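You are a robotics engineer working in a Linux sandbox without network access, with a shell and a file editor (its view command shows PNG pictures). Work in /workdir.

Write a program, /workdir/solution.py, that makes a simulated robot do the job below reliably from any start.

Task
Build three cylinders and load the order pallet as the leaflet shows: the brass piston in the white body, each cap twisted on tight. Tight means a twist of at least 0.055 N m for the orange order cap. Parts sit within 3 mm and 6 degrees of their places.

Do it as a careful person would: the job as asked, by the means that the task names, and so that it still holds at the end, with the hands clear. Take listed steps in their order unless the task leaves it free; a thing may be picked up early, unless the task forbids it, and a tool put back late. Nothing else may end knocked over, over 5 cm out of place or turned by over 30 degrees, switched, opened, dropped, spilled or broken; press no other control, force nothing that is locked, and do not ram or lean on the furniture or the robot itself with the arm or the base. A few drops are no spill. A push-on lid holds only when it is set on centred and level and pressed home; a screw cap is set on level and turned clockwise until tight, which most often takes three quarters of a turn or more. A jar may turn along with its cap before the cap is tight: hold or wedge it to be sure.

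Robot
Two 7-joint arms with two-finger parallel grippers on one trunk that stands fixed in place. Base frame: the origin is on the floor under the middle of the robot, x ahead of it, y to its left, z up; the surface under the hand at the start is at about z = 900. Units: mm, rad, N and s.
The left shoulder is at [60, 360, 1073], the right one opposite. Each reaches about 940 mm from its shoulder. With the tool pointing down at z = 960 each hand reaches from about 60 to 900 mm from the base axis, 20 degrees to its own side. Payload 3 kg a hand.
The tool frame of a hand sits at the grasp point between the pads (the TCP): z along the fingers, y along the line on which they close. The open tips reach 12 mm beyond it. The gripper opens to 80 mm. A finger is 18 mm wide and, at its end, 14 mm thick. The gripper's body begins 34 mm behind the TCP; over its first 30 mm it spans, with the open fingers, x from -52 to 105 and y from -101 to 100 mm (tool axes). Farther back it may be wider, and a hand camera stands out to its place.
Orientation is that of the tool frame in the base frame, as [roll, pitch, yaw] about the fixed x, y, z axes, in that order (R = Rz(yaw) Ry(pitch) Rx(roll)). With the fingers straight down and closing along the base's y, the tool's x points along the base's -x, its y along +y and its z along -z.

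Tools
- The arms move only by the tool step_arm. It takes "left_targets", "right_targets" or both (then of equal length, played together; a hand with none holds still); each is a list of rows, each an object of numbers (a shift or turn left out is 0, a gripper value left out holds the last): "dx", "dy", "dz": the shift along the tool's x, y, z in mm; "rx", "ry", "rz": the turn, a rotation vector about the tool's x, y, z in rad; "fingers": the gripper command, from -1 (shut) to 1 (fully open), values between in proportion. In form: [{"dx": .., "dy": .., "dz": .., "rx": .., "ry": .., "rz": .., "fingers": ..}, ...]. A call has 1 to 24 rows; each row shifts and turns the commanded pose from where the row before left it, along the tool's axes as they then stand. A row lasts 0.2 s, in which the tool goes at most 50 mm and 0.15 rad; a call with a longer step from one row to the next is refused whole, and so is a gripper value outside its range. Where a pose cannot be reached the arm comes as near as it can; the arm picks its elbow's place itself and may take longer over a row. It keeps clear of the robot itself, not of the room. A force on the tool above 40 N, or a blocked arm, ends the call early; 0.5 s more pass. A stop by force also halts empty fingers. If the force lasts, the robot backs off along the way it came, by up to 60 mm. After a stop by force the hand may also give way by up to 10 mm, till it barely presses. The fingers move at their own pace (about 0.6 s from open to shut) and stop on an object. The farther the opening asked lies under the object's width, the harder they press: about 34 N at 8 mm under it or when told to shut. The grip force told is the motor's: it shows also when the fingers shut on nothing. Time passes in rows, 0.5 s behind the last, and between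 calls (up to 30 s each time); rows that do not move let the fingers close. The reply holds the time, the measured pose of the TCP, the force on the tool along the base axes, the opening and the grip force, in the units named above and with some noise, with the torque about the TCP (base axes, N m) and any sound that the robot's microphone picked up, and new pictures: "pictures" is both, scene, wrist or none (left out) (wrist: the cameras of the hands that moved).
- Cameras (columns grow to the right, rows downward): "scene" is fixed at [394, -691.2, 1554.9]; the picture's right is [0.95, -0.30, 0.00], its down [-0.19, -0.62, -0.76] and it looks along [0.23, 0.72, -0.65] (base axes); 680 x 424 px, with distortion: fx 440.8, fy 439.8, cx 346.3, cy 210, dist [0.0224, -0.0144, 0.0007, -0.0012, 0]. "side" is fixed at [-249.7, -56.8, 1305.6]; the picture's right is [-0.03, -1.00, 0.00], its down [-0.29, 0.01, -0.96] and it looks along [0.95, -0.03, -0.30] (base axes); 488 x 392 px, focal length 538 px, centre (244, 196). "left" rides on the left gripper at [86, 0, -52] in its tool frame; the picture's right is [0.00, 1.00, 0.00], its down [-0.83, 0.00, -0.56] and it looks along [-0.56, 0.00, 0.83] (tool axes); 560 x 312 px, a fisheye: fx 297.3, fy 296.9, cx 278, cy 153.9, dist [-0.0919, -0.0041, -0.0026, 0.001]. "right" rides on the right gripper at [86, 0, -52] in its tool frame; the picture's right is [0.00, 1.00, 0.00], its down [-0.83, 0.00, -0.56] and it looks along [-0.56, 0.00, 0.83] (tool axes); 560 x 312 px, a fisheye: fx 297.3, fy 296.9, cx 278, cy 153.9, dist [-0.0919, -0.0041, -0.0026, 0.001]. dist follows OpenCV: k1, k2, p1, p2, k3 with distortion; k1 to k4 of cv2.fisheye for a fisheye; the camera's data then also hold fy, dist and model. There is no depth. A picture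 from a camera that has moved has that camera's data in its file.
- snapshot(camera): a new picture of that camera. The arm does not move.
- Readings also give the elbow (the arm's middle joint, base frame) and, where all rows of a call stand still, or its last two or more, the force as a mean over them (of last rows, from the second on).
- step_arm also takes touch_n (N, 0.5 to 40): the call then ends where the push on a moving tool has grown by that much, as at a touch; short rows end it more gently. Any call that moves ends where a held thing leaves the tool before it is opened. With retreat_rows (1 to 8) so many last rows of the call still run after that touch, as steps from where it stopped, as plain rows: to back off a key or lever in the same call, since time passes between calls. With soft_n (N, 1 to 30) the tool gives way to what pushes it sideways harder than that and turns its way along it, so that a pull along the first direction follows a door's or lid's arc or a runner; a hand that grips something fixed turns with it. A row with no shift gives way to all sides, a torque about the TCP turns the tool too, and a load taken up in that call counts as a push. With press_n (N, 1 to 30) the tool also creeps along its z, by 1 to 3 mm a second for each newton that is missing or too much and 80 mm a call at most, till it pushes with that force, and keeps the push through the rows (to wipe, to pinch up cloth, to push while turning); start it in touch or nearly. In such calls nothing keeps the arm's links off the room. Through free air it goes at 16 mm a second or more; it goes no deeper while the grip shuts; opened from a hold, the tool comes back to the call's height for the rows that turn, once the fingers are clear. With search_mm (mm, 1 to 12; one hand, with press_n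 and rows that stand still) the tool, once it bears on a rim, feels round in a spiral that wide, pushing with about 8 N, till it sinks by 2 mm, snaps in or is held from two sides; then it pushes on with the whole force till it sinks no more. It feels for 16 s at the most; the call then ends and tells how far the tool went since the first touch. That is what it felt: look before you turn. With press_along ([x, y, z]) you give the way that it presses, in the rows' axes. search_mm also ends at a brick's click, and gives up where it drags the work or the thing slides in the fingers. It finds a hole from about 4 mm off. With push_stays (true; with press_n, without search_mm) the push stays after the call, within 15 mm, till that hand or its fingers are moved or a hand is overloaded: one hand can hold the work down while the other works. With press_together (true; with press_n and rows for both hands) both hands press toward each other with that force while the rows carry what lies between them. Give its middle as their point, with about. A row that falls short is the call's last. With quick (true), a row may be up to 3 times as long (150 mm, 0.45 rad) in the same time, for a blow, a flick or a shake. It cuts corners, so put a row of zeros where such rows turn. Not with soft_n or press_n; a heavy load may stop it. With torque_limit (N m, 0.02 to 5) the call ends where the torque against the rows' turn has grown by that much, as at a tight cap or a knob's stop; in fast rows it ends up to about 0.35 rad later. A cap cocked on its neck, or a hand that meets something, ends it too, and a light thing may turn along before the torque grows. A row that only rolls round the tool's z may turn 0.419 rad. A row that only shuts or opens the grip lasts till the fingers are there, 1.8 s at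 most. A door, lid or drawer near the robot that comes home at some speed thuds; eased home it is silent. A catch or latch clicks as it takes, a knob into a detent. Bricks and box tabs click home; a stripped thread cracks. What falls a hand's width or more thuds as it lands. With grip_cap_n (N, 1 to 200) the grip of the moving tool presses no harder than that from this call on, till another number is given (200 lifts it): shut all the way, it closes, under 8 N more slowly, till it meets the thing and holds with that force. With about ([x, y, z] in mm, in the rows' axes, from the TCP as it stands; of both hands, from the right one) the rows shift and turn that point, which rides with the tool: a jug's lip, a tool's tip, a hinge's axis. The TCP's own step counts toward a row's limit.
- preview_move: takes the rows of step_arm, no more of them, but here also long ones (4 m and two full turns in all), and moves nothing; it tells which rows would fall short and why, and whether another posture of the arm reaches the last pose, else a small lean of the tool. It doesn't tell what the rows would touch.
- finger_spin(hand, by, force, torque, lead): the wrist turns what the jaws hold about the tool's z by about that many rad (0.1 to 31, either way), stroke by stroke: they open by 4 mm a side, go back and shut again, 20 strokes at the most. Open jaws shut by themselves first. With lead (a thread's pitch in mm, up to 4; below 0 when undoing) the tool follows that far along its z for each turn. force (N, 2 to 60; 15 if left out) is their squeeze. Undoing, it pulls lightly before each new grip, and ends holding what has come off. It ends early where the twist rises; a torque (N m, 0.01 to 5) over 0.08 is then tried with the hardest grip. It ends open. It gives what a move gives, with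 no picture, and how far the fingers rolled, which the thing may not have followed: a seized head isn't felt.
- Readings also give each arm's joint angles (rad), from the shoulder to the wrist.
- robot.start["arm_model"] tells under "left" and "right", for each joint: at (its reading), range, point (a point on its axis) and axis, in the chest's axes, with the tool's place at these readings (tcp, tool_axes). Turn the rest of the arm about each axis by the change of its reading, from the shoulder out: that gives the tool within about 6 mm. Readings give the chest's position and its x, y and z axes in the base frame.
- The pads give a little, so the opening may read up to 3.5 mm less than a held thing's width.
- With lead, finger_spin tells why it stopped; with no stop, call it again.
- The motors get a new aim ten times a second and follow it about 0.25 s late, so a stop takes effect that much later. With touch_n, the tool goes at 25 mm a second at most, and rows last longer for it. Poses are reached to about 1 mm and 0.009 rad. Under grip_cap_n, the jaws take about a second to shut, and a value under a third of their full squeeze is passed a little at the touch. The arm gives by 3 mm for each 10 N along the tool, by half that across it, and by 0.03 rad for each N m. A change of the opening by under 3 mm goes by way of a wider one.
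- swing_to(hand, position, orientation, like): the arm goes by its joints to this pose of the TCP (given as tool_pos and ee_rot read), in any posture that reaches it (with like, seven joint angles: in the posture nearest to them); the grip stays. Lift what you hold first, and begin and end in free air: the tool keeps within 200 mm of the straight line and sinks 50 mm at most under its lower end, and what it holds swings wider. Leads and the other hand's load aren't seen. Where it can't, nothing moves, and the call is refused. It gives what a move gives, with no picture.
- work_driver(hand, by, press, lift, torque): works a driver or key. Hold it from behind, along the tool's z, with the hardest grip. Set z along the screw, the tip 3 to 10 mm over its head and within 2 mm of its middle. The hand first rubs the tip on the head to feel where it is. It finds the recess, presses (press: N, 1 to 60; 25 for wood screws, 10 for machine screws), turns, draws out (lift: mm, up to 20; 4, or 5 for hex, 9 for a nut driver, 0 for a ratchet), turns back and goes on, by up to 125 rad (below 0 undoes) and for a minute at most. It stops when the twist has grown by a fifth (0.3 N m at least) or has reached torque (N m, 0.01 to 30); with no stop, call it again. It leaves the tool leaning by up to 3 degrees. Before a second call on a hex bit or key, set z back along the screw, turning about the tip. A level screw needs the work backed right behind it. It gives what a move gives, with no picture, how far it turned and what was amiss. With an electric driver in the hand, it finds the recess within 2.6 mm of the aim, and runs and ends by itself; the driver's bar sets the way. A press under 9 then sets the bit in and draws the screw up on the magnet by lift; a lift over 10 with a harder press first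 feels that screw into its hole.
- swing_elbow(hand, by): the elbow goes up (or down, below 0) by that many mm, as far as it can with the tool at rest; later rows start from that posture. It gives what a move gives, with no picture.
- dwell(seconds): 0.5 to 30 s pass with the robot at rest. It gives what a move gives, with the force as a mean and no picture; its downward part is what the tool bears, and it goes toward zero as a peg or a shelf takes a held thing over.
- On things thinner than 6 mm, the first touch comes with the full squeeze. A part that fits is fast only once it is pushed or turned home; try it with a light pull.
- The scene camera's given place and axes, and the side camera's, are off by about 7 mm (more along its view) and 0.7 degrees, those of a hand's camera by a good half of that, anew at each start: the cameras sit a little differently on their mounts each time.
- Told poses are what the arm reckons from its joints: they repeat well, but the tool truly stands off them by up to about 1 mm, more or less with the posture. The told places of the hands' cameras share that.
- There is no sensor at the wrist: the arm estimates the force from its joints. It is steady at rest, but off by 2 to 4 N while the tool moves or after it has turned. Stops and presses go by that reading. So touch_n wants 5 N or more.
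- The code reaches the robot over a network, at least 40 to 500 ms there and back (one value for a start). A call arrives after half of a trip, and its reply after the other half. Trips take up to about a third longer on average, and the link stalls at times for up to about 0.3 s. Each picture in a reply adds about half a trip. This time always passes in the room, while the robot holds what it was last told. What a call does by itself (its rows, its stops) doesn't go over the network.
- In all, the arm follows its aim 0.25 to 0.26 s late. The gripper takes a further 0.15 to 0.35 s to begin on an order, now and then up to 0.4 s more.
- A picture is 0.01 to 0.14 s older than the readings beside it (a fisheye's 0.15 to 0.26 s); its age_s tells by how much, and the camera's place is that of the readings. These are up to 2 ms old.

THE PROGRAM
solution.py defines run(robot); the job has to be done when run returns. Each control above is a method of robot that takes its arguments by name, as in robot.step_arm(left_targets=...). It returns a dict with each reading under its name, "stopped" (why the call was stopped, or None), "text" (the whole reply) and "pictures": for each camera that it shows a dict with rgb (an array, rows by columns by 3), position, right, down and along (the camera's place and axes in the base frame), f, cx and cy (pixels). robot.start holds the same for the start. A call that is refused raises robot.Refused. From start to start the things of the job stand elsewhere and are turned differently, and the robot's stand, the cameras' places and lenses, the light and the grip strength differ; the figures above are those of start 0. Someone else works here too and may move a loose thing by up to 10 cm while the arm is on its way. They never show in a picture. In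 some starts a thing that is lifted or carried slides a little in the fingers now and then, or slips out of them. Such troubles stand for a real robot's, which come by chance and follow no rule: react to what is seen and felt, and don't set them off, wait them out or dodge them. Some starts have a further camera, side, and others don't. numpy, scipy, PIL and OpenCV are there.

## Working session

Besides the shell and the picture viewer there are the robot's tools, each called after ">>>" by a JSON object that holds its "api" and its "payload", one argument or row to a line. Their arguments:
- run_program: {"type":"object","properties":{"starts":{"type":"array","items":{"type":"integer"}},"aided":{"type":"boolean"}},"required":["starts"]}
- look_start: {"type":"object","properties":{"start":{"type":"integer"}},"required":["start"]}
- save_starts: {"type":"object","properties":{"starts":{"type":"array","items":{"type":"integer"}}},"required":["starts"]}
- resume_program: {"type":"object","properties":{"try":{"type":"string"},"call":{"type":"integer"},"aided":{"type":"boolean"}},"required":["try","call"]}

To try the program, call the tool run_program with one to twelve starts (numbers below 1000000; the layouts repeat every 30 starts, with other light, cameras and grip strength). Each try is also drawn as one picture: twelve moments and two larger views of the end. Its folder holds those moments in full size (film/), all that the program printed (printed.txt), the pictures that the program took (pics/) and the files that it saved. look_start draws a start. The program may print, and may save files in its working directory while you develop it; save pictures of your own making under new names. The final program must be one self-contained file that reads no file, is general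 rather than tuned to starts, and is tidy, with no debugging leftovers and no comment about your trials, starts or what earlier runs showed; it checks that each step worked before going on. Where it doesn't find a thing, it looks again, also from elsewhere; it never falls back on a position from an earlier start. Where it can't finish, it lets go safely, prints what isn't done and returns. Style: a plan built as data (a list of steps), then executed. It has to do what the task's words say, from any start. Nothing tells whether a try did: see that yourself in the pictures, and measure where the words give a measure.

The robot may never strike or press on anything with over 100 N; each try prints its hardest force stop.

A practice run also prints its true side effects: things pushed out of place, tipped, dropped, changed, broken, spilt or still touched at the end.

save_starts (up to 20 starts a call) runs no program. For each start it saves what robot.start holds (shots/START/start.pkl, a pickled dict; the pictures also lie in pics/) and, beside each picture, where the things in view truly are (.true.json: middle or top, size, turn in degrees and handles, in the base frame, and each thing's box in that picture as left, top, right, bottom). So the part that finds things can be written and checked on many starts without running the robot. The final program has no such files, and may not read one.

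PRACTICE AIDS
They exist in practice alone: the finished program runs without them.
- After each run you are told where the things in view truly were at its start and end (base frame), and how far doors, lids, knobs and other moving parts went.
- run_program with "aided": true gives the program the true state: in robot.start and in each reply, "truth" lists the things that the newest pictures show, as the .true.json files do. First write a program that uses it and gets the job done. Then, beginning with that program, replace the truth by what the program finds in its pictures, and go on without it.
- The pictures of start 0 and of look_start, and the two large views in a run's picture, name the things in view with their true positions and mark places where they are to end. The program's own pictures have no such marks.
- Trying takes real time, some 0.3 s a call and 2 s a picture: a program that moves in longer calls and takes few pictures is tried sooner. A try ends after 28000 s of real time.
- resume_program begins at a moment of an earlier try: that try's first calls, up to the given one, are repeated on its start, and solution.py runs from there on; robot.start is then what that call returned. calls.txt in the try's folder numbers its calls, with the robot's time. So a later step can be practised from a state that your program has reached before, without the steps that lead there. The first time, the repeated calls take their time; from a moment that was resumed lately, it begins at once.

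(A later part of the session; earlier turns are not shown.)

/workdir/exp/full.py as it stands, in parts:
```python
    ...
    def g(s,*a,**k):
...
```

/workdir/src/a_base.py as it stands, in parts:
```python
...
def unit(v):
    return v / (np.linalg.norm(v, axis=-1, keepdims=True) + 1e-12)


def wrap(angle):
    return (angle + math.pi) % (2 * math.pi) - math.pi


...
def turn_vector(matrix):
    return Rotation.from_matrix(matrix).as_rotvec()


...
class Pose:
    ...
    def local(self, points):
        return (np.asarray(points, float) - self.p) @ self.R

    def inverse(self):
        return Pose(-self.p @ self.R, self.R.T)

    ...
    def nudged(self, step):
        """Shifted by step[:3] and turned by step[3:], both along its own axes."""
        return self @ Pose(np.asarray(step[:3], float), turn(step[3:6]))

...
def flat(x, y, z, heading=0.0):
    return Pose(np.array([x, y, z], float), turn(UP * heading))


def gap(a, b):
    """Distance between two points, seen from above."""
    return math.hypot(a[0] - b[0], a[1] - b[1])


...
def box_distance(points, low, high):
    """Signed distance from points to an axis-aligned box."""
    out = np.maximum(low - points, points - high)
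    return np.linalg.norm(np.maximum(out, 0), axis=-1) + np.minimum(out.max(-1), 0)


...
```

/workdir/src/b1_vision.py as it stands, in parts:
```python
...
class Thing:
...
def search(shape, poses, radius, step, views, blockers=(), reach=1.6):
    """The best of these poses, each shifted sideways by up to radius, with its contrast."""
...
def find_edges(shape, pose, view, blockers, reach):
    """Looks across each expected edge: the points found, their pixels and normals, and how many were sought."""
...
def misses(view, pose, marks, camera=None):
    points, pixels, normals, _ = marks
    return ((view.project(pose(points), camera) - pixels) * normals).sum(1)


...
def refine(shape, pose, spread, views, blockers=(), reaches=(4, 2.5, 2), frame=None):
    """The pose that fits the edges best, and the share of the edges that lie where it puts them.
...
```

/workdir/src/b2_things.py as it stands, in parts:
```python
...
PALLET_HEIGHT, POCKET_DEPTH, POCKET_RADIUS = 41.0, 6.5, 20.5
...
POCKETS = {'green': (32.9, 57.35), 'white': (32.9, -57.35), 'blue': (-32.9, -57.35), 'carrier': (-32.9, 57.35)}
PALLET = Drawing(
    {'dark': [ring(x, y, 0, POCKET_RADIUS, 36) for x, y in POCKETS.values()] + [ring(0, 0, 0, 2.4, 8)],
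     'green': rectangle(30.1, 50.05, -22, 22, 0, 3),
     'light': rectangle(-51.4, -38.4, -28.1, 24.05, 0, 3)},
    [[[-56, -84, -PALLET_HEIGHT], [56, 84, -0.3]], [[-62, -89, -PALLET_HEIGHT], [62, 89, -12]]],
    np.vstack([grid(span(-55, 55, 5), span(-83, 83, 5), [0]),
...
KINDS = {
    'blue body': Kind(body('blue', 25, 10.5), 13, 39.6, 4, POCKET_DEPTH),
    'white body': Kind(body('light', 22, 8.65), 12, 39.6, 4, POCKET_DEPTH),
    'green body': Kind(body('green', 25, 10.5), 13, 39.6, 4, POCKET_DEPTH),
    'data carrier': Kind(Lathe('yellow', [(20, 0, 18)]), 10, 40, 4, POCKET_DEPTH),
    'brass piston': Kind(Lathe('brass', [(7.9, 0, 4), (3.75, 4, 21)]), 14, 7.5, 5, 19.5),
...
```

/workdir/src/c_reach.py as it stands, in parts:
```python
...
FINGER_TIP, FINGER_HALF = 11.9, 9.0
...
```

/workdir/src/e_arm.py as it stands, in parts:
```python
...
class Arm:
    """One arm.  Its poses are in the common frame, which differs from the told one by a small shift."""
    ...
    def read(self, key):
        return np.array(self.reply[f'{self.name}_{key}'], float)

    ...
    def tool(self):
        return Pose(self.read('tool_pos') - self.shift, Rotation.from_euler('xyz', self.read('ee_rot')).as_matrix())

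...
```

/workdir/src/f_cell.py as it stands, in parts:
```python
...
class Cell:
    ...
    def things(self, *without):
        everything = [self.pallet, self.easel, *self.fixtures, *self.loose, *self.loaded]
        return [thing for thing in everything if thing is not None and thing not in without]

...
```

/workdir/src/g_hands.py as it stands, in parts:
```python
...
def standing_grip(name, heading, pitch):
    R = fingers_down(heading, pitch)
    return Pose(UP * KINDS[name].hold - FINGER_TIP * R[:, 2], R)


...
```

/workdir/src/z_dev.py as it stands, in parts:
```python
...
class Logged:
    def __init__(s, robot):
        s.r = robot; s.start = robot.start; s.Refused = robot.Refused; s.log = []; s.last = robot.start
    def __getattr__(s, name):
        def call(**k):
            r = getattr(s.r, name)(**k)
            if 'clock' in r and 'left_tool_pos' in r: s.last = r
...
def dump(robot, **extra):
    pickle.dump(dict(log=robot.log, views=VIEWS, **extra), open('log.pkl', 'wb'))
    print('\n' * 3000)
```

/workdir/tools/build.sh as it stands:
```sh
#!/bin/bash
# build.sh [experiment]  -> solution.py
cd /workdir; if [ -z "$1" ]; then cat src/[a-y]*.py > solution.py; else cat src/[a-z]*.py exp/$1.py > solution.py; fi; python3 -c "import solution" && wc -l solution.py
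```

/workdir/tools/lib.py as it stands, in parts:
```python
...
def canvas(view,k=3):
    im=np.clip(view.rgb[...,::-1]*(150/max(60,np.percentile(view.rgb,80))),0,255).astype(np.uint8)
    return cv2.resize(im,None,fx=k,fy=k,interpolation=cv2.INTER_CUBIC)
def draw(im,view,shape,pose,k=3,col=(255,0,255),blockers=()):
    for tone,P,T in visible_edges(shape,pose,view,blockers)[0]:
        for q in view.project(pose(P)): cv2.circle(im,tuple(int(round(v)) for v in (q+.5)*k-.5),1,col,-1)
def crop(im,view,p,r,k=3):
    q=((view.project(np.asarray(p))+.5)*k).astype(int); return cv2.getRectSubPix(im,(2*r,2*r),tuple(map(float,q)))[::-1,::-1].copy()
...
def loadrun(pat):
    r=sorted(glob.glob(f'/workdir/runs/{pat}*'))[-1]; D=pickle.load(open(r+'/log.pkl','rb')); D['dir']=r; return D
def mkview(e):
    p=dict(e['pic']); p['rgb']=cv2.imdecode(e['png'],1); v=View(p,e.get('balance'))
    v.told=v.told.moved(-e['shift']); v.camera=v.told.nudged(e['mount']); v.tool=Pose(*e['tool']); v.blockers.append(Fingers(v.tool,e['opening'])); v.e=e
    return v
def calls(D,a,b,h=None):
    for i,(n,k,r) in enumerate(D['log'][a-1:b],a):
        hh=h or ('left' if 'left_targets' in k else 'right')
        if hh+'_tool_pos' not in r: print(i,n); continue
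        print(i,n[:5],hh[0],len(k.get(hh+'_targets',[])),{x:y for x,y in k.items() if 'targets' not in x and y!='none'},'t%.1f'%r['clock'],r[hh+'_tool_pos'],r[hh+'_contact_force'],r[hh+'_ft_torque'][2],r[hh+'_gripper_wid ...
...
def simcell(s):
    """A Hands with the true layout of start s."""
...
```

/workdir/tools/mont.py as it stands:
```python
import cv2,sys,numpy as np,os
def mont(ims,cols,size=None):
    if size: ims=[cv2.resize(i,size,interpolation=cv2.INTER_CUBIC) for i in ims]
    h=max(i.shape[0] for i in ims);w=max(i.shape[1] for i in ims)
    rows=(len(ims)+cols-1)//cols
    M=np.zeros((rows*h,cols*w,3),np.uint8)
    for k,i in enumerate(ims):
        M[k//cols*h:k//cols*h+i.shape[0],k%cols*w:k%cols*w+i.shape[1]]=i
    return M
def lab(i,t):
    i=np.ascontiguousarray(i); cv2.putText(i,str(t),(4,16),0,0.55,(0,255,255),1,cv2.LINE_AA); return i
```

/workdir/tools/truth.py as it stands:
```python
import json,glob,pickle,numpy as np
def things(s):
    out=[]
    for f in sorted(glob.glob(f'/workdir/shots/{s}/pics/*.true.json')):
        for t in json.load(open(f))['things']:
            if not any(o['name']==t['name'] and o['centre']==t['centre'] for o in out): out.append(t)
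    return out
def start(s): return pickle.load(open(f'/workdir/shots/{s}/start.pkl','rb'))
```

```bash
cd /workdir && python3 - <<'E'
exec(open('/workdir/tools/lib.py').read())
D=loadrun('015_start0')
calls(D,213,234,'right'); print(); calls(D,245,265,'right'); print(D['log'][254][2]['text'][-400:]); print(D['log'][90][2]['stopped']); calls(D,90,93); calls(D,358,360)
E
```

```text
213 step_ r 4 {'touch_n': 6} t443.6 [551.2, -37.8, 974.3] [0.9, -1.5, 1.5] 0.05 54.1 0.0 
214 step_ r 1 {} t445.3 [551.4, -37.8, 974.3] [1.3, -1.4, 1.2] 0.0 38.2 34.6 
215 step_ r 12 {'press_n': 29, 'press_along': [-0.0020398020481546555, -0.0006474308992899611, 0.9999977100177955], 'push_stays': True} t448.2 [551.7, -37.6, 972.0] [-4.1, -9.0, 29.1] 0.13 38.2 33.9 
216 dwell r 0 {'seconds': 0.5} t449.3 [551.7, -37.5, 972.0] [-4.5, -8.3, 29.3] 0.02 38.2 33.5 
217 dwell r 0 {'seconds': 0.5} t450.3 [551.7, -37.5, 972.0] [-4.9, -8.3, 29.3] 0.0 38.2 34.2 
218 dwell r 0 {'seconds': 0.5} t451.4 [551.8, -37.5, 972.0] [-4.8, -8.3, 29.3] 0.01 38.2 33.1 
219 dwell r 0 {'seconds': 0.5} t452.4 [551.8, -37.4, 972.0] [-4.7, -8.3, 29.2] 0.02 38.2 33.9 
220 dwell r 0 {'seconds': 0.5} t453.5 [551.8, -37.4, 972.0] [-4.8, -8.1, 29.1] 0.01 38.2 34.1 
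221 dwell r 0 {'seconds': 0.5} t454.5 [551.9, -37.4, 972.0] [-4.7, -7.8, 29.3] 0.02 38.2 34.0 
222 dwell r 0 {'seconds': 0.5} t455.6 [551.9, -37.4, 972.0] [-3.8, -6.2, 28.9] 0.02 38.2 34.0 
223 dwell r 0 {'seconds': 0.5} t456.6 [551.9, -37.4, 972.0] [-3.7, -6.0, 28.9] 0.03 38.2 33.9 
224 step_ r 1 {} t457.6 [551.2, -37.3, 961.4] [0.9, -2.9, 10.7] 0.02 54.1 0.0 
225 dwell r 0 {'seconds': 0.5} t458.6 [551.1, -37.3, 961.4] [1.3, -2.8, 10.6] 0.01 54.1 0.1 
226 dwell r 0 {'seconds': 0.5} t459.7 [551.1, -37.3, 961.4] [1.3, -2.7, 10.7] 0.03 54.1 0.1 
227 dwell r 0 {'seconds': 0.5} t460.8 [551.1, -37.3, 961.4] [1.3, -2.6, 10.6] 0.02 54.1 0.1 
228 dwell r 0 {'seconds': 0.5} t461.8 [551.2, -37.3, 961.4] [1.3, -2.6, 10.6] 0.04 54.1 0.1 
229 dwell r 0 {'seconds': 0.5} t462.9 [551.2, -37.3, 961.4] [1.3, -2.6, 10.7] 0.04 54.1 0.0 
230 dwell r 0 {'seconds': 0.5} t463.9 [551.2, -37.3, 961.4] [1.4, -2.5, 10.8] 0.02 54.1 0.1 
231 dwell r 0 {'seconds': 0.5} t465.0 [551.2, -37.3, 961.4] [1.4, -2.5, 10.8] 0.03 54.1 0.0 
232 dwell r 0 {'seconds': 0.5} t466.0 [551.2, -37.3, 961.4] [1.5, -2.6, 10.8] 0.03 54.1 0.1 
233 step_ r 1 {} t466.8 [551.2, -37.3, 961.4] [1.5, -2.6, 10.8] 0.02 54.1 0.0 
234 step_ r 3 {'pictures': 'wrist'} t467.9 [551.7, -38.3, 1007.5] [2.3, -2.0, 1.1] -0.08 54.1 0.1 

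245 step_ r 1 {} t487.3 [551.9, -36.6, 973.3] [-1.6, -0.6, 1.3] 0.11 38.2 33.8 
246 step_ r 12 {'press_n': 30, 'press_along': [0.0008158995041089054, -0.0006491171664439482, 0.999999456477304], 'push_stays': True} t490.2 [552.2, -36.6, 971.8] [-6.2, -8.3, 30.2] 0.32 38.2 34.2 
247 dwell r 0 {'seconds': 0.5} t491.3 [552.3, -36.6, 971.8] [-6.3, -8.0, 29.4] 0.18 38.2 34.1 
248 dwell r 0 {'seconds': 0.5} t492.3 [552.3, -36.5, 971.8] [-6.5, -7.7, 29.5] 0.16 38.2 33.8 
249 dwell r 0 {'seconds': 0.5} t493.4 [552.4, -36.5, 971.8] [-6.3, -7.6, 29.3] 0.15 38.2 34.2 
250 dwell r 0 {'seconds': 0.5} t494.4 [552.5, -36.5, 971.8] [-6.1, -7.5, 29.4] 0.14 38.2 34.3 
251 dwell r 0 {'seconds': 0.5} t495.5 [552.5, -36.5, 971.8] [-6.2, -7.3, 29.0] 0.13 38.2 34.2 
252 dwell r 0 {'seconds': 0.5} t496.6 [552.6, -36.5, 971.8] [-6.2, -7.1, 29.1] 0.14 38.2 34.3 
253 dwell r 0 {'seconds': 0.5} t497.6 [552.6, -36.4, 971.8] [-6.5, -7.2, 29.2] 0.13 38.2 33.6 
254 dwell r 0 {'seconds': 0.5} t498.7 [552.6, -36.4, 971.8] [-6.2, -7.2, 29.2] 0.14 38.2 34.3 
255 step_ r 1 {} t499.9 [552.2, -35.5, 962.1] [-0.8, -0.6, 1.5] 0.08 54.1 0.1 stopped in row 1 (
256 dwell r 0 {'seconds': 0.5} t500.9 [552.1, -35.4, 962.2] [-0.6, -0.5, 0.9] 0.07 53.3 0.0 
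257 dwell r 0 {'seconds': 0.5} t502.0 [552.2, -35.5, 962.2] [-0.6, -0.3, 0.0] 0.07 53.3 0.0 
258 dwell r 0 {'seconds': 0.5} t503.0 [552.3, -35.6, 962.2] [-0.2, -0.1, 0.0] 0.03 53.3 0.0 
259 dwell r 0 {'seconds': 0.5} t504.1 [552.3, -35.6, 962.2] [-0.1, -0.2, -0.2] 0.03 53.3 0.2 
260 dwell r 0 {'seconds': 0.5} t505.1 [552.3, -35.6, 962.2] [-0.1, -0.3, 0.0] 0.03 53.3 0.2 
261 dwell r 0 {'seconds': 0.5} t506.2 [552.3, -35.6, 962.2] [-0.1, -0.1, 0.1] 0.02 53.3 0.1 
262 dwell r 0 {'seconds': 0.5} t507.4 [552.3, -35.6, 962.2] [0.0, -0.1, 0.0] 0.02 53.3 0.0 
263 dwell r 0 {'seconds': 0.5} t508.4 [552.3, -35.6, 962.2] [0.1, 0.0, -0.2] 0.02 53.3 0.1 
264 step_ r 1 {} t509.2 [552.3, -35.6, 962.2] [0.0, -0.2, -0.2] 0.02 53.3 0.1 
265 step_ r 3 {'pictures': 'wrist'} t510.4 [552.0, -35.8, 1011.9] [-0.7, -1.6, -0.7] 0.02 53.3 0.0 
]
right_elbow: [175.9, -249.9, 1358.2]
right joints allow a turn about the tool's z of: [4.189, -2.094]
chest position: [0.0, 0.1, 1073.0]
chest axes: [[1.0, 0.0, 0.0], [0.0, 1.0, 0.0], [0.0, 0.0, 1.0]]
stops so far: 1, the hardest at 40 N
stopped in row 1 (right hand): the force on the tool passed its limit at 40 N (the readings are from after the stop); the commanded pose is now the measured one
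stopped in row 9 (left hand): the force on the tool changed by as much as was asked; the commanded pose now lies on the row's line, as far along as the tool got
90 step_ l 1 {} t200.8 [551.2, -45.7, 991.8] [0.1, 0.4, 0.9] -0.06 6.5 34.4 
91 step_ l 10 {'touch_n': 6} t203.1 [551.5, -46.0, 984.4] [0.2, -1.1, 0.0] -0.01 6.5 33.7 stopped in row 9 (
92 step_ l 6 {'touch_n': 6} t204.5 [551.7, -46.3, 984.2] [0.8, -0.2, 1.5] 0.03 6.5 33.9 stopped in row 4 (
93 step_ l 1 {'press_n': 8, 'search_mm': 3, 'press_along': [0.0009999998333333417, 0.000592653258772701, 0.9999993243809958]} t210.7 [553.1, -44.9, 972.1] [-0.2, 1.0, 1.3] 0.0 6.5 34.1 stopped in row 1 (
358 step_ r 1 {} t663.1 [599.3, -83.5, 971.0] [-1.8, -1.5, 0.7] 0.0 38.2 33.8 
359 step_ r 12 {'press_n': 30, 'press_along': [1.2563601346166738e-06, -0.0006494795755861388, 0.9999997890873287], 'push_stays': True} t664.6 [600.9, -83.7, 969.9] [-4.4, 0.6, 4.1] 0.07 38.5 34.5 stopped in row 5 (
360 step_ r 24 {} t673.0 [402.4, -197.1, 995.7] [-0.2, -0.7, 0.2] -0.16 66.3 0.1 
```

```bash
cd /workdir && cat > /tmp/ov.py <<'E'
exec(open('/workdir/tools/lib.py').read())
def hover(D,i,pallet,pocket,body,name,held):
    v=mkview(D['views'][i]); sh=KINDS[name].shape
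    frame=v.tool.nudged([0,0,FINGER_TIP-3,0,0,0])
    hp,s1=refine(sh,v.tool@held,[1.5,.7,.6,.005,.02,0],[v],(),(6,3,2),frame)
    H=Thing(sh,hp); B=Thing(KINDS[body].shape,pallet@flat(*POCKETS[pocket],-POCKET_DEPTH))
    P,s2=refine(PALLET,pallet,[2,2,1,0,0,.02],[v],[H,B],(6,3,2))
    bp,s3=refine(B.shape,P@flat(*POCKETS[pocket],-POCKET_DEPTH),[.6,.6,0,0,0,0],[v],[Thing(PALLET,P),H])
    k=6; im=canvas(v,k); draw(im,v,sh,hp,k,(0,255,255)); draw(im,v,B.shape,bp,k,(255,0,255),[H,Thing(PALLET,P)]); draw(im,v,PALLET,P,k,(0,255,0),[H,B])
    print(i,v.tool.local(hp.p),P.local(bp.p)[:2]-POCKETS[pocket],s1,s2,s3)
    return lab(crop(im,v,bp([0,0,28]),400,k),i)
if __name__=='__main__':
    D=loadrun('015_start0'); g=lambda n:standing_grip(n,0,0).inverse()
    ims=[hover(D,51,flat(618.5,-29.6,942,math.radians(-45)),'blue','blue body','red piston',g('red piston')),
     hover(D,56,flat(615.2,-27,942,math.radians(-46.5)),'white','white body','brass piston',g('brass piston')),
     hover(D,76,flat(615.7,-23.7,942,math.radians(-47.1)),'green','green body','spring',g('spring')),
     hover(D,85,flat(615.2,-23.1,942,math.radians(-47.1)),'blue','blue body','cap',g('cap'))]
    cv2.imwrite('/tmp/a.png',mont(ims,2))
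E
python3 /tmp/ov.py
```

```text
51 [ 0.27 -0.06 25.9 ] [-1.5  -0.28] 0.8148148148148148 0.9236111111111112 0.8795180722891566
56 [-1.17  0.42 25.98] [0.13 0.36] 0.7391304347826086 0.8245614035087719 0.7948717948717948
76 [-1.3   0.79 19.81] [ 0.22 -0.01] 0.4782608695652174 0.7777777777777778 0.8352941176470589
85 [-0.6   0.61 16.78] [-1.17  0.59] 0.9230769230769231 0.8984375 0.74
```

View /tmp/a.png

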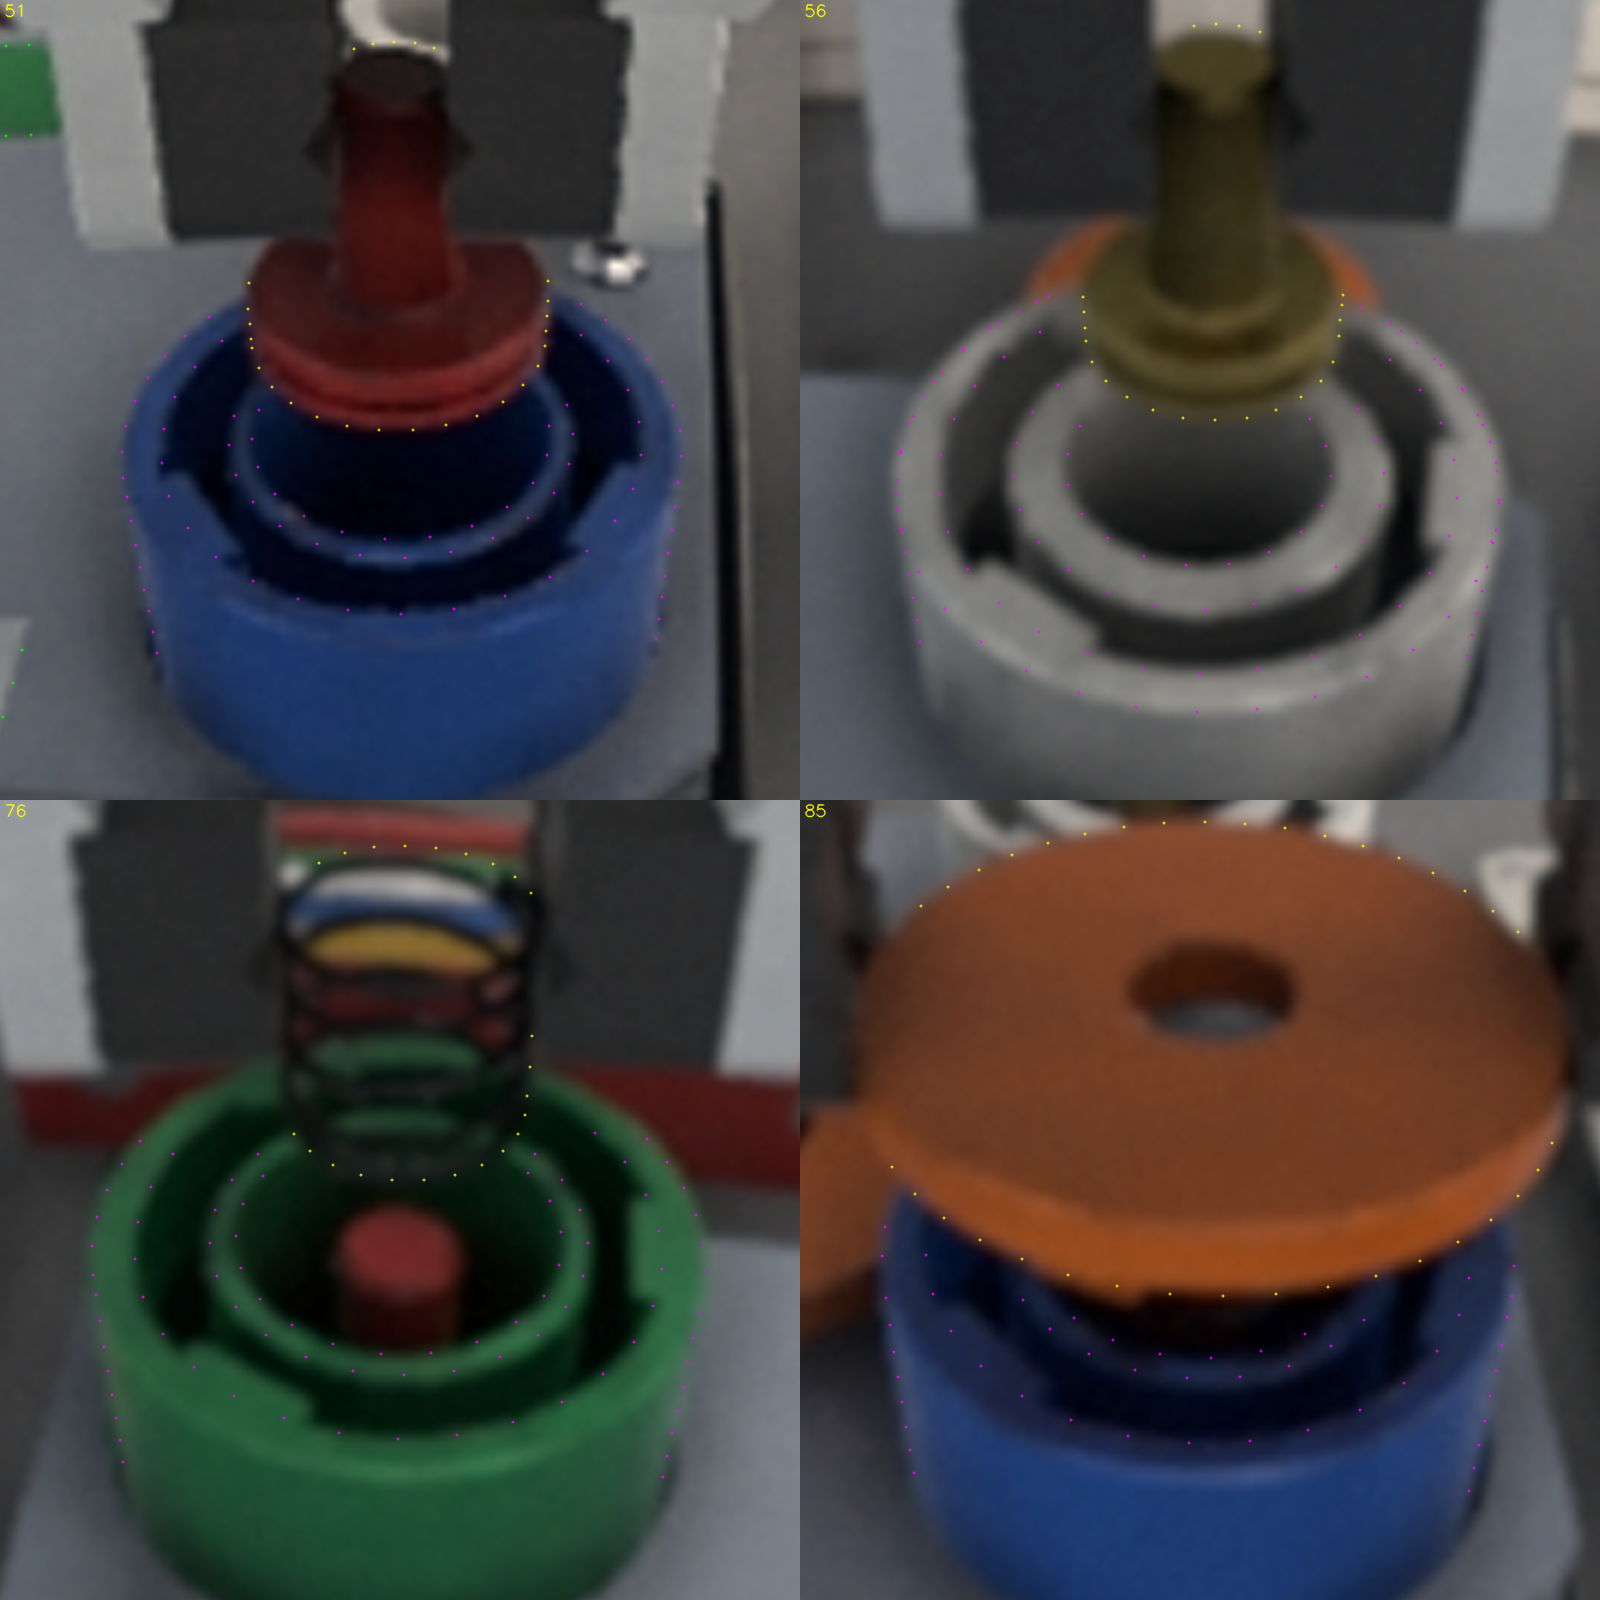

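```bash
cd /workdir && cat > /tmp/cmd.py <<'E'
exec(open('/workdir/tools/lib.py').read())
D=loadrun(sys.argv[1]); h=sys.argv[2]; a,b=int(sys.argv[3]),int(sys.argv[4])
def rd(r): return Pose(np.array(r[h+'_tool_pos']),Rotation.from_euler('xyz',r[h+'_ee_rot']).as_matrix())
c=rd(D['log'][a-2][2])
for i,(n,k,r) in enumerate(D['log'][a-1:b],a):
    rows=k.get(h+'_targets')
    if rows is None: continue
    c0=c
    for w in rows: c=c.nudged([w.get(x,0) for x in('dx','dy','dz','rx','ry','rz')])
    m=rd(r); e=m.p-c.p
    print(i,len(rows),'touch' if 'touch_n' in k else 'grip ' if len(rows)==1 and 'fingers' in rows[0] else '     ','move',c.p-c0.p,'err',e,'rot',1000*turn_vector(m.R@c.R.T).round(4),'F',r[h+'_contact_force'],(r['stopped'] or '')[-60:])
    if r['stopped']: c=Pose(np.array([*c.p[:2],m.p[2]]),c.R) if 'row' in r['stopped'][-60:] else m
E
python3 /tmp/cmd.py 015_start0 left 45 93
```

```text
45 14       move [ 424.68 -264.21 -153.73] err [-0.98  0.61  0.23] rot [ 3.3  1.  -1.1] F [-0.1, 0.6, -0.6] 
46 10       move [-13.72  68.09 -69.89] err [-1.37  0.32 -0.08] rot [ 3.1  0.5 -3.4] F [1.4, 0.8, 1.4] 
47 3       move [ -0.25   0.44 -46.73] err [-0.92  0.87  0.05] rot [ 3.2  0.4 -4.7] F [0.4, 0.8, 0.9] 
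48 1       move [ 0.01  0.09 -7.8 ] err [-1.23  0.68 -0.15] rot [ 4.6  1.9 -5.5] F [-0.2, 0.4, 0.3] 
49 5 touch move [  0.06  -0.05 -19.92] err [-0.89  1.03  0.07] rot [ 3.8  0.7 -6.2] F [1.0, 1.2, 0.7] 
50 1 grip  move [0. 0. 0.] err [-0.79  1.03  0.27] rot [ 3.8  0.7 -6.2] F [0.3, 1.3, 1.6] 
51 13       move [-254.4  -251.84   65.51] err [-1.79  0.77 -0.24] rot [ 1.1 -2.3 -2.3] F [1.2, 0.1, 0.4] 
52 2       move [ -1.01   1.22 -12.51] err [-1.68  1.25  0.07] rot [ 4.2 -3.1  0. ] F [0.9, -0.4, 0.0] 
53 1       move [-0.49 -0.27 -5.28] err [-1.98  0.52 -0.95] rot [ 4.1 -8.2  1.3] F [0.5, 0.1, 0.7] 
54 7 touch move [  0.01   0.16 -12.76] err [-1.7   0.77  0.32] rot [ 1.1 -3.3  2.3] F [-0.3, -0.9, 0.4] ose now lies on the row's line, as far along as the tool got
55 1 touch move [-0.   -0.   -0.73] err [-1.59  0.67  0.73] rot [ 0.4 -4.1  2.3] F [0.3, -0.4, 2.4] 
56 1 grip  move [0. 0. 0.] err [-1.79  0.57  0.03] rot [ 0.4 -4.1  2.3] F [0.2, 0.5, 1.5] 
57 3       move [ 0.19 -0.28 50.03] err [-2.49  1.16  0.2 ] rot [ 3.2 -4.  -0.8] F [1.1, 0.5, -0.7] 
58 23       move [310.85 206.62 -13.26] err [-1.23  0.54  0.56] rot [ 3.5  1.1 -2.4] F [2.7, 1.1, 1.4] 
59 3       move [ -3.32   0.68 -44.62] err [-1.92  0.56  0.78] rot [ 2.7 -2.1 -3.6] F [1.8, 1.7, 2.2] 
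60 1       move [ 0.34 -0.22 -7.55] err [-1.26  0.48  1.64] rot [ 1.1 -3.8 -4.6] F [2.1, 1.7, 0.4] 
61 6 touch move [ -0.16   0.02 -20.9 ] err [-1.49  0.36  0.34] rot [ 0.6 -3.6 -5.3] F [-0.9, 0.0, -0.2] 
62 1 grip  move [0. 0. 0.] err [-1.49  0.26  0.44] rot [ 0.6 -3.6 -5.3] F [0.0, -0.4, 0.1] 
63 24       move [-237.79 -144.39   81.68] err [-1.5   0.15 -0.04] rot [ 6.1 -3.  -3.2] F [-2.0, -0.9, -0.5] 
64 13       move [ -20.85 -106.7   -16.85] err [-2.35  0.05 -0.18] rot [ 1.4 -3.1 -2.1] F [-2.6, -3.1, -0.1] 
65 2       move [  3.26   0.81 -13.61] err [-1.91  0.64 -0.47] rot [ 4.3 -1.6 -2.1] F [-3.2, -1.2, 0.2] 
66 1       move [-0.1  -0.3  -4.99] err [-2.    0.84 -0.28] rot [ 5.8 -2.  -1.8] F [-2.4, -1.9, -0.2] 
67 7 touch move [ -0.08  -0.13 -12.79] err [-1.63  0.87  1.61] rot [ 6.7 -1.9 -1.6] F [-0.2, -0.6, 1.8] ose now lies on the row's line, as far along as the tool got
68 1 touch move [-0.   -0.01 -1.91] err [-1.62  0.78  1.81] rot [ 7.  -4.6 -1. ] F [-0.9, 0.6, 3.7] 
69 1 grip  move [0. 0. 0.] err [-1.52  0.68 -0.19] rot [ 7.  -4.6 -1. ] F [0.5, -0.3, -0.5] 
70 3       move [ 0.68  0.16 49.81] err [-2.2   0.71  0.2 ] rot [ 3.7 -2.2 -2.2] F [0.0, 0.1, -2.3] 
71 16       move [157.79 164.26  -3.49] err [-2.29  0.86  0.59] rot [ 3.1 -0.4 -0.7] F [0.6, 1.0, -0.6] 
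72 3       move [ -0.79  -0.39 -46.95] err [-1.89  1.65  0.24] rot [2.7 0.6 0.2] F [1.2, 1.5, -0.3] 
73 1       move [ 0.03 -0.47 -7.98] err [-1.72  1.32  1.01] rot [2.5 1.3 0.9] F [0.9, 1.8, -0.2] 
74 6 touch move [ -0.08  -0.1  -20.13] err [-2.14  1.52  0.25] rot [2.3 1.9 1.3] F [-0.3, 0.2, 0.3] 
75 1 grip  move [0. 0. 0.] err [-2.14  1.52  0.15] rot [2.3 1.9 1.3] F [0.0, 0.6, 0.8] 
76 7       move [-82.46 -85.44  61.68] err [-2.18  0.46 -0.14] rot [2.8 0.5 0.1] F [-0.1, -0.7, -0.6] 
77 2       move [  1.09   0.88 -14.53] err [-1.87  0.68  0.2 ] rot [ 3.8 -5.7  0.1] F [0.4, 0.5, -0.4] 
78 1       move [-0.24 -0.43 -5.36] err [-1.23  0.92  0.25] rot [ 5.3 -0.2  0.1] F [0.4, -0.1, 0.4] 
79 7 touch move [ -0.18  -0.05 -13.01] err [-1.45  1.07  1.97] rot [5.8 0.1 0.1] F [-0.9, -0.1, 0.3] ose now lies on the row's line, as far along as the tool got
80 1 touch move [-0.   -0.01 -1.75] err [-1.25  0.97  1.65] rot [ 3.  -2.9  0.1] F [-0.9, 1.1, 3.1] 
81 1 grip  move [0. 0. 0.] err [-1.25  0.97 -0.45] rot [ 3.  -2.9  0.1] F [-0.5, -0.4, -2.2] 
82 3       move [ 0.59  0.2  49.55] err [-2.44  0.67 -0.4 ] rot [ 3.6 -0.9  0.1] F [0.2, -0.2, -0.4] 
83 7       move [-170.      7.84   -4.9 ] err [-2.54  1.23  0.2 ] rot [5.2 0.3 0.7] F [0.2, 0.9, -0.7] 
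84 3       move [  0.26  -0.3  -52.62] err [-2.1   1.13 -0.18] rot [6. 1. 1.] F [-0.4, 1.0, -0.3] 
85 1       move [ 0.05 -0.64 -8.49] err [-1.95  1.88 -0.19] rot [7.9 3.  1.2] F [0.2, 0.9, -0.1] 
86 4 touch move [ -0.08  -0.27 -14.98] err [-1.67  1.95 -0.01] rot [7.4 2.3 1.3] F [0.2, 0.2, 0.1] 
87 1 grip  move [0. 0. 0.] err [-1.67  1.95 -0.01] rot [7.4 2.3 1.3] F [0.0, -0.1, 0.0] 
88 5       move [ 42.47 -41.36  84.04] err [-1.44  1.41 -0.05] rot [ 3.5 -0.4  0.9] F [-1.3, 1.2, -0.9] 
89 2       move [ -2.44   0.42 -13.31] err [-1.9   0.99 -0.03] rot [ 2.7 -1.2  0.9] F [0.0, 0.7, -2.1] 
90 1       move [ 0.19 -0.44 -4.54] err [-1.89  1.03 -0.2 ] rot [ 3.  -0.7  0.9] F [0.1, 0.4, 0.9] 
91 10 touch move [  0.02  -0.04 -18.12] err [-1.6   0.77 10.53] rot [ 2.6 -0.9  0.9] F [0.2, -1.1, 0.0] ose now lies on the row's line, as far along as the tool got
92 6 touch move [  0.    -0.05 -10.76] err [-1.41  0.52 10.56] rot [ 2.6 -0.9  0.9] F [0.8, -0.2, 1.5] ose now lies on the row's line, as far along as the tool got
93 1       move [0. 0. 0.] err [ -0.01   1.92 -12.1 ] rot [ 2.6 -0.9  0.9] F [-0.2, 1.0, 1.3] d from two sides; the commanded pose is now the measured one
```

```bash
cd /workdir && cat > /tmp/shape.py <<'E'
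exec(open('/workdir/tools/lib.py').read())
import re
# residuals by edge group, in the views taken before a pick
def items(run):
    D=loadrun(run); name=None
    for l in open(D['dir']+'/printed.txt'):
        m=re.search(r'pick> \w+ (.*) at \[',l)
        if m: name=m[1]
        m=re.search(r'measure: v(\d+) True \[(.*?)\] lean (\d+)',l)
        if m: yield name,mkview(D['views'][int(m[1])]),np.array(m[2].split(),float)
R={}
for run in sys.argv[1:]:
  for name,v,p in items(run):
    sh=KINDS[name].shape
    pose,share=refine(sh,Pose(p),[3,3,0,0,0,0],[v],(),(4,3,2))
    mk=find_edges(sh,pose,v,(),2.5); e=misses(v,pose,mk); d=np.linalg.norm(v.camera.p-p)/297
    P=mk[0]; eye=unit(pose.local(v.camera.p)*[1,1,0]); r=np.hypot(P[:,0],P[:,1]); c=P@eye/r
    for q,rr,cc,ee in zip(P,r,c,e):
        side='near' if cc>.6 else 'far' if cc<-.6 else 'side'
        z=round(q[2],1); z=z if any(abs(z-x)<.06 for s in sh.stack for x in s[1:]) else 'wall'
        R.setdefault((name,round(rr,1),z,side),[]).append(-ee*d)
for k in sorted(R,key=str):
    if len(R[k])>8: print(k,len(R[k]),'%.2f +- %.2f'%(np.median(R[k]),1.48*np.median(np.abs(R[k]-np.median(R[k])))))
E
python3 /tmp/shape.py 015_start0 015_start3
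python3 - <<'E'
exec(open('/workdir/tools/lib.py').read())
for s in (8,10,15,23,24,27,29):
    c=simcell(s)
    for t in things(s):
        if t['size'][0]<45 and t['tilt']>2: print(s,t['name'],t['tilt'],t['foot_top_z'],[(np.abs(tr.pose.local(np.array(t['centre']))[:2])-tr.shape.half).round(1) for tr in c.trays][0])
for s in range(30):
    c=simcell(s)
    for t in things(s):
        if t['size'][0]<45 and t['tilt']<=2:
            for tr in c.trays:
                d=box_distance(tr.pose.local(np.array(t['centre']))[:2],-tr.shape.half,tr.shape.half)
                if abs(d)<t['size'][0]/2+3: print('flat',s,t['name'],t['tilt'],t['foot_top_z'],round(d,1))
E
```

```text
('blue body', np.float64(10.5), np.float64(25.0), 'far') 24 0.18 +- 0.10
('blue body', np.float64(10.5), np.float64(25.0), 'near') 24 -0.23 +- 0.18
('blue body', np.float64(10.5), np.float64(25.0), 'side') 40 -0.19 +- 0.15
('blue body', np.float64(12.2), np.float64(25.0), 'far') 32 0.01 +- 0.15
('blue body', np.float64(12.2), np.float64(25.0), 'near') 24 0.60 +- 0.22
('blue body', np.float64(12.2), np.float64(25.0), 'side') 40 0.20 +- 0.15
('blue body', np.float64(17.0), np.float64(25.0), 'far') 36 -0.02 +- 0.29
('blue body', np.float64(17.0), np.float64(25.0), 'near') 30 -0.07 +- 0.12
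('blue body', np.float64(17.0), np.float64(25.0), 'side') 36 -0.11 +- 0.13
('blue body', np.float64(19.8), 'wall', 'side') 60 -0.03 +- 0.13
('blue body', np.float64(19.8), np.float64(0.0), 'near') 45 -0.43 +- 0.10
('blue body', np.float64(19.8), np.float64(0.0), 'side') 12 -0.20 +- 0.13
('blue body', np.float64(19.8), np.float64(25.0), 'far') 53 0.10 +- 0.09
('blue body', np.float64(19.8), np.float64(25.0), 'side') 55 0.01 +- 0.06
('brass piston', np.float64(3.8), 'wall', 'side') 14 -0.10 +- 0.22
('brass piston', np.float64(3.8), np.float64(21.0), 'far') 18 -0.34 +- 0.10
('brass piston', np.float64(3.8), np.float64(21.0), 'side') 12 -0.29 +- 0.28
('brass piston', np.float64(7.9), 'wall', 'side') 24 -0.01 +- 0.08
('brass piston', np.float64(7.9), np.float64(0.0), 'near') 24 -0.67 +- 0.28
('brass piston', np.float64(7.9), np.float64(0.0), 'side') 24 -0.31 +- 0.27
('brass piston', np.float64(7.9), np.float64(4.0), 'side') 24 -0.11 +- 0.17
('cap', np.float64(20.0), 'wall', 'side') 112 0.03 +- 0.13
('cap', np.float64(20.0), np.float64(4.2), 'near') 251 -0.28 +- 0.30
('cap', np.float64(20.0), np.float64(4.2), 'side') 101 -0.21 +- 0.18
('cap', np.float64(20.0), np.float64(8.3), 'far') 274 -0.27 +- 0.22
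('cap', np.float64(20.0), np.float64(8.3), 'side') 258 -0.13 +- 0.14
('data carrier', np.float64(20.0), 'wall', 'side') 55 0.13 +- 0.21
('data carrier', np.float64(20.0), np.float64(0.0), 'near') 57 -0.30 +- 0.11
('data carrier', np.float64(20.0), np.float64(0.0), 'side') 24 -0.01 +- 0.13
('data carrier', np.float64(20.0), np.float64(18.0), 'far') 57 -0.31 +- 0.24
('data carrier', np.float64(20.0), np.float64(18.0), 'side') 53 -0.27 +- 0.20
('green body', np.float64(10.5), np.float64(25.0), 'far') 26 0.13 +- 0.10
('green body', np.float64(10.5), np.float64(25.0), 'near') 26 -0.25 +- 0.12
('green body', np.float64(10.5), np.float64(25.0), 'side') 36 -0.23 +- 0.13
('green body', np.float64(12.2), np.float64(25.0), 'far') 31 0.07 +- 0.11
('green body', np.float64(12.2), np.float64(25.0), 'near') 26 0.58 +- 0.20
('green body', np.float64(12.2), np.float64(25.0), 'side') 39 0.19 +- 0.19
('green body', np.float64(17.0), np.float64(25.0), 'far') 36 0.05 +- 0.23
('green body', np.float64(17.0), np.float64(25.0), 'near') 24 -0.05 +- 0.12
('green body', np.float64(17.0), np.float64(25.0), 'side') 40 -0.09 +- 0.16
('green body', np.float64(19.8), 'wall', 'side') 64 -0.08 +- 0.27
('green body', np.float64(19.8), np.float64(0.0), 'near') 52 -0.38 +- 0.19
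('green body', np.float64(19.8), np.float64(0.0), 'side') 13 -0.13 +- 0.08
('green body', np.float64(19.8), np.float64(25.0), 'far') 54 0.05 +- 0.10
('green body', np.float64(19.8), np.float64(25.0), 'side') 54 -0.02 +- 0.09
('red piston', np.float64(3.8), 'wall', 'side') 23 0.09 +- 0.08
('red piston', np.float64(3.8), np.float64(21.0), 'far') 36 -0.49 +- 0.12
('red piston', np.float64(3.8), np.float64(21.0), 'side') 28 -0.35 +- 0.12
('red piston', np.float64(9.8), 'wall', 'side') 48 -0.07 +- 0.12
('red piston', np.float64(9.8), np.float64(0.0), 'near') 68 -0.33 +- 0.27
('red piston', np.float64(9.8), np.float64(0.0), 'side') 38 -0.32 +- 0.24
('red piston', np.float64(9.8), np.float64(4.0), 'far') 31 -0.11 +- 0.09
('red piston', np.float64(9.8), np.float64(4.0), 'side') 56 -0.09 +- 0.12
('spring', np.float64(7.2), 'wall', 'side') 120 -0.02 +- 0.12
('spring', np.float64(7.2), np.float64(0.0), 'near') 62 -0.09 +- 0.11
('spring', np.float64(7.2), np.float64(0.0), 'side') 42 -0.07 +- 0.09
('spring', np.float64(7.2), np.float64(14.0), 'far') 86 -0.19 +- 0.27
('spring', np.float64(7.2), np.float64(14.0), 'side') 62 -0.05 +- 0.16
('spring', np.float64(7.3), 'wall', 'side') 24 -0.01 +- 0.13
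('spring', np.float64(7.3), np.float64(0.0), 'near') 24 -0.09 +- 0.15
('spring', np.float64(7.3), np.float64(0.0), 'side') 15 -0.06 +- 0.05
('white body', np.float64(12.2), np.float64(22.0), 'far') 26 -0.02 +- 0.09
('white body', np.float64(12.2), np.float64(22.0), 'near') 29 0.35 +- 0.21
('white body', np.float64(12.2), np.float64(22.0), 'side') 41 0.08 +- 0.17
('white body', np.float64(17.0), np.float64(22.0), 'far') 32 -0.04 +- 0.20
('white body', np.float64(17.0), np.float64(22.0), 'near') 30 0.01 +- 0.08
('white body', np.float64(17.0), np.float64(22.0), 'side') 36 -0.07 +- 0.12
('white body', np.float64(19.8), 'wall', 'side') 69 0.01 +- 0.29
('white body', np.float64(19.8), np.float64(0.0), 'near') 52 -0.16 +- 0.14
('white body', np.float64(19.8), np.float64(0.0), 'side') 24 0.03 +- 0.11
('white body', np.float64(19.8), np.float64(22.0), 'far') 96 0.08 +- 0.08
('white body', np.float64(19.8), np.float64(22.0), 'near') 41 0.11 +- 0.14
('white body', np.float64(19.8), np.float64(22.0), 'side') 113 0.10 +- 0.15
('white body', np.float64(8.6), np.float64(22.0), 'far') 20 -0.04 +- 0.11
('white body', np.float64(8.6), np.float64(22.0), 'near') 20 -0.16 +- 0.13
('white body', np.float64(8.6), np.float64(22.0), 'side') 32 -0.20 +- 0.07
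8 orange order cap 9 [899.0, 914.0] [ 7. 16.]
10 orange order cap 9 [899.0, 914.0] [ 16. -84.]
15 orange order cap 9 [899.0, 914.0] [ 16.  -99.3]
23 orange order cap 8 [898.0, 915.0] [ 18. -30.]
24 orange order cap 9 [899.0, 914.0] [ 16.8 -27.9]
27 orange order cap 9 [899.0, 914.0] [ 17. -95.]
29 orange order cap 8 [899.0, 914.0] [ 18.2 -39.2]
flat 1 black order spring 0 [900.0, 914.0] 8.9
flat 4 brass order piston 0 [900.0, 921.0] 10.4
flat 7 blue order body 0 [900.0, 925.0] 20.4
flat 8 black order spring 0 [900.0, 914.0] 9.0
flat 11 green order body 0 [904.0, 929.0] -12.1
flat 12 orange order cap 0 [904.0, 912.0] -22.9
flat 17 brass order piston 0 [900.0, 921.0] 9.0
flat 18 orange order cap 0 [904.0, 912.0] -22.8
flat 22 orange order cap 1 [904.0, 913.0] -20.8
flat 25 white order body 0 [904.0, 926.0] -22.7
flat 25 orange order cap 0 [904.0, 912.0] -22.8
flat 25 orange order cap 0 [904.0, 912.0] -22.9
flat 26 orange order cap 1 [904.0, 913.0] -22.2
```

```bash
cd /workdir && cat > exp/tw.py <<'E'
def run(robot):
    robot=Logged(robot); arm=Arm(robot,'right')
    def tw(n,step,**k):
        h0=arm.tool.heading
        s=arm.rows([{'rz':step}]*n,**k)
        print(k,'step',step,'turned %.2f'%wrap(h0-arm.tool.heading),'z %.1f'%arm.tool.p[2],'xy',arm.tool.p[:2],'F',arm.read('contact_force'),'Tz',arm.read('ft_torque')[2],(s or '')[:110])
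        T=robot.last['truth']; T=T['things'] if isinstance(T,dict) else T
        print('      ',[(t['name'].split()[0],t['yaw']) for t in T if t['size'][0]<45 and gap(t['centre'],arm.tool.p)<9 and t['name'].split()[0] in('white','orange')])
    def regrip(back):
        arm.rows([{'fingers':0.3}])
        if back: arm.rows([{'rz':-0.3}]*round(back/0.3+1)+[{'rz':0.15}]*2)
        else: arm.rows([{'rz':0.05}])
        arm.rows([{'fingers':-1}])
    tw(2,0.05,press_n=5)
    tw(20,0.05,press_n=20,torque_limit=0.07)
    tw(10,0.05,press_n=20,torque_limit=0.07)
    for press,lims in ((20,(0.07,0.1,0.13,0.16)),(10,(0.05,0.07,0.1)),(25,(0.1,0.14,0.18))):
        for lim in lims:
            regrip(0.3)
            tw(8,0.05,press_n=press,torque_limit=lim)
    print('free air')
    arm.rows([{'fingers':0.3}]); arm.rows([{'dz':-30}])
    for lim in (0.02,0.04,0.07):
        arm.rows([{'rz':-0.3}]*3); tw(10,0.05,torque_limit=lim); arm.rows([{'rz':0.05}]*2); tw(10,0.05,torque_limit=lim)
    dump(robot)
E
tools/build.sh tw
```

```text
1667 solution.py
```

>>> {"api": "resume_program", "payload": {
  "try": "015_start0",
  "call": 286,
  "aided": true
}}

```text
start 0: the program crashed; ended at 565 s after 0 calls; force stops 1, the hardest at 40 N; side effects: po cap0 is still touched; picture: runs/016_start0/film.png
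truly, at the start (base frame, mm): green order body middle [764.0, 73.0, 916.0], turned 47.0 degrees; red order piston middle [512.0, -4.0, 910.0], turned -92.0 degrees; black order spring middle [433.0, -243.0, 911.0], turned -142.0 degrees; white order body middle [865.0, 160.0, 911.0], turned 42.0 degrees; brass order piston middle [557.0, -362.0, 910.0], turned 174.0 degrees; black order spring middle [472.0, -273.0, 911.0], turned 51.0 degrees; blue order body middle [810.0, 203.0, 912.0], turned -99.0 degrees; red order piston middle [523.0, -280.0, 910.0], turned 92.0 degrees; black order spring middle [549.0, -175.0, 911.0], turned -14.0 degrees; data carrier middle [738.0, 132.0, 913.0], turned -135.0 degrees; orange order cap middle [647.0, -137.0, 904.0], turned -141.0 degrees; orange order cap middle [447.0, -150.0, 908.0], turned 45.0 degrees; orange order cap middle [400.0, -197.0, 908.0], turned 45.0 degrees; order parts tray middle [479.0, -183.0, 904.0], turned -135.0 degrees; order pallet middle [618.0, -30.0, 920.0], turned 135.0 degrees; order leaflet middle [794.0, -192.0, 1033.0], turned -135.0 degrees
truly, at the end (base frame, mm): green order body middle [682.0, -9.0, 947.0], turned 44.0 degrees; red order piston middle [550.0, -36.0, 948.0], turned 149.0 degrees; black order spring middle [596.0, -85.0, 949.0], turned 125.0 degrees; white order body middle [596.0, -85.0, 946.0], turned -85.0 degrees; brass order piston middle [596.0, -85.0, 948.0], turned -35.0 degrees; black order spring middle [682.0, -10.0, 949.0], turned 57.0 degrees; blue order body middle [551.0, -36.0, 947.0], turned 134.0 degrees; red order piston middle [681.0, -9.0, 948.0], turned 94.0 degrees; black order spring middle [549.0, -36.0, 949.0], turned -118.0 degrees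; data carrier middle [738.0, 132.0, 913.0], turned -135.0 degrees; orange order cap middle [596.0, -85.0, 958.0], turned -16.0 degrees; orange order cap middle [551.0, -36.0, 960.0], turned 155.0 degrees; orange order cap middle [400.0, -197.0, 908.0], turned 45.0 degrees; order pallet middle [616.0, -22.0, 920.0], turned 132.0 degrees; hex key set middle [739.0, -74.0, 914.0], turned -135.0 degrees; order parts tray middle [479.0, -183.0, 904.0], turned -135.0 degrees
Traceback (most recent call last):
  File "solution.py", line 1644, in run
    robot=Logged(robot); arm=Arm(robot,'right')
                             ~~~^^^^^^^^^^^^^^^
  File "solution.py", line 714, in __init__
    self.balance = white_balance(robot.start['pictures'][name]['rgb'])
                                 ~~~~~~~~~~~~~~~~~~~~~~~^^^^^^
KeyError: 'right'
```

```bash
cd /workdir && python3 - <<'E'
def sub(f,a,b,n=1):
    s=open(f).read(); assert a in s,(f,a); open(f,'w').write(s.replace(a,b,n))
sub('src/z_dev.py',"s.last = robot.start\n","s.last = robot.start\n        for h in ('left','right'):\n            if h not in s.start['pictures']: s.start['pictures'][h]=robot.snapshot(camera=h)['pictures'][h]\n")
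E
tools/build.sh tw
```

```text
1669 solution.py
```

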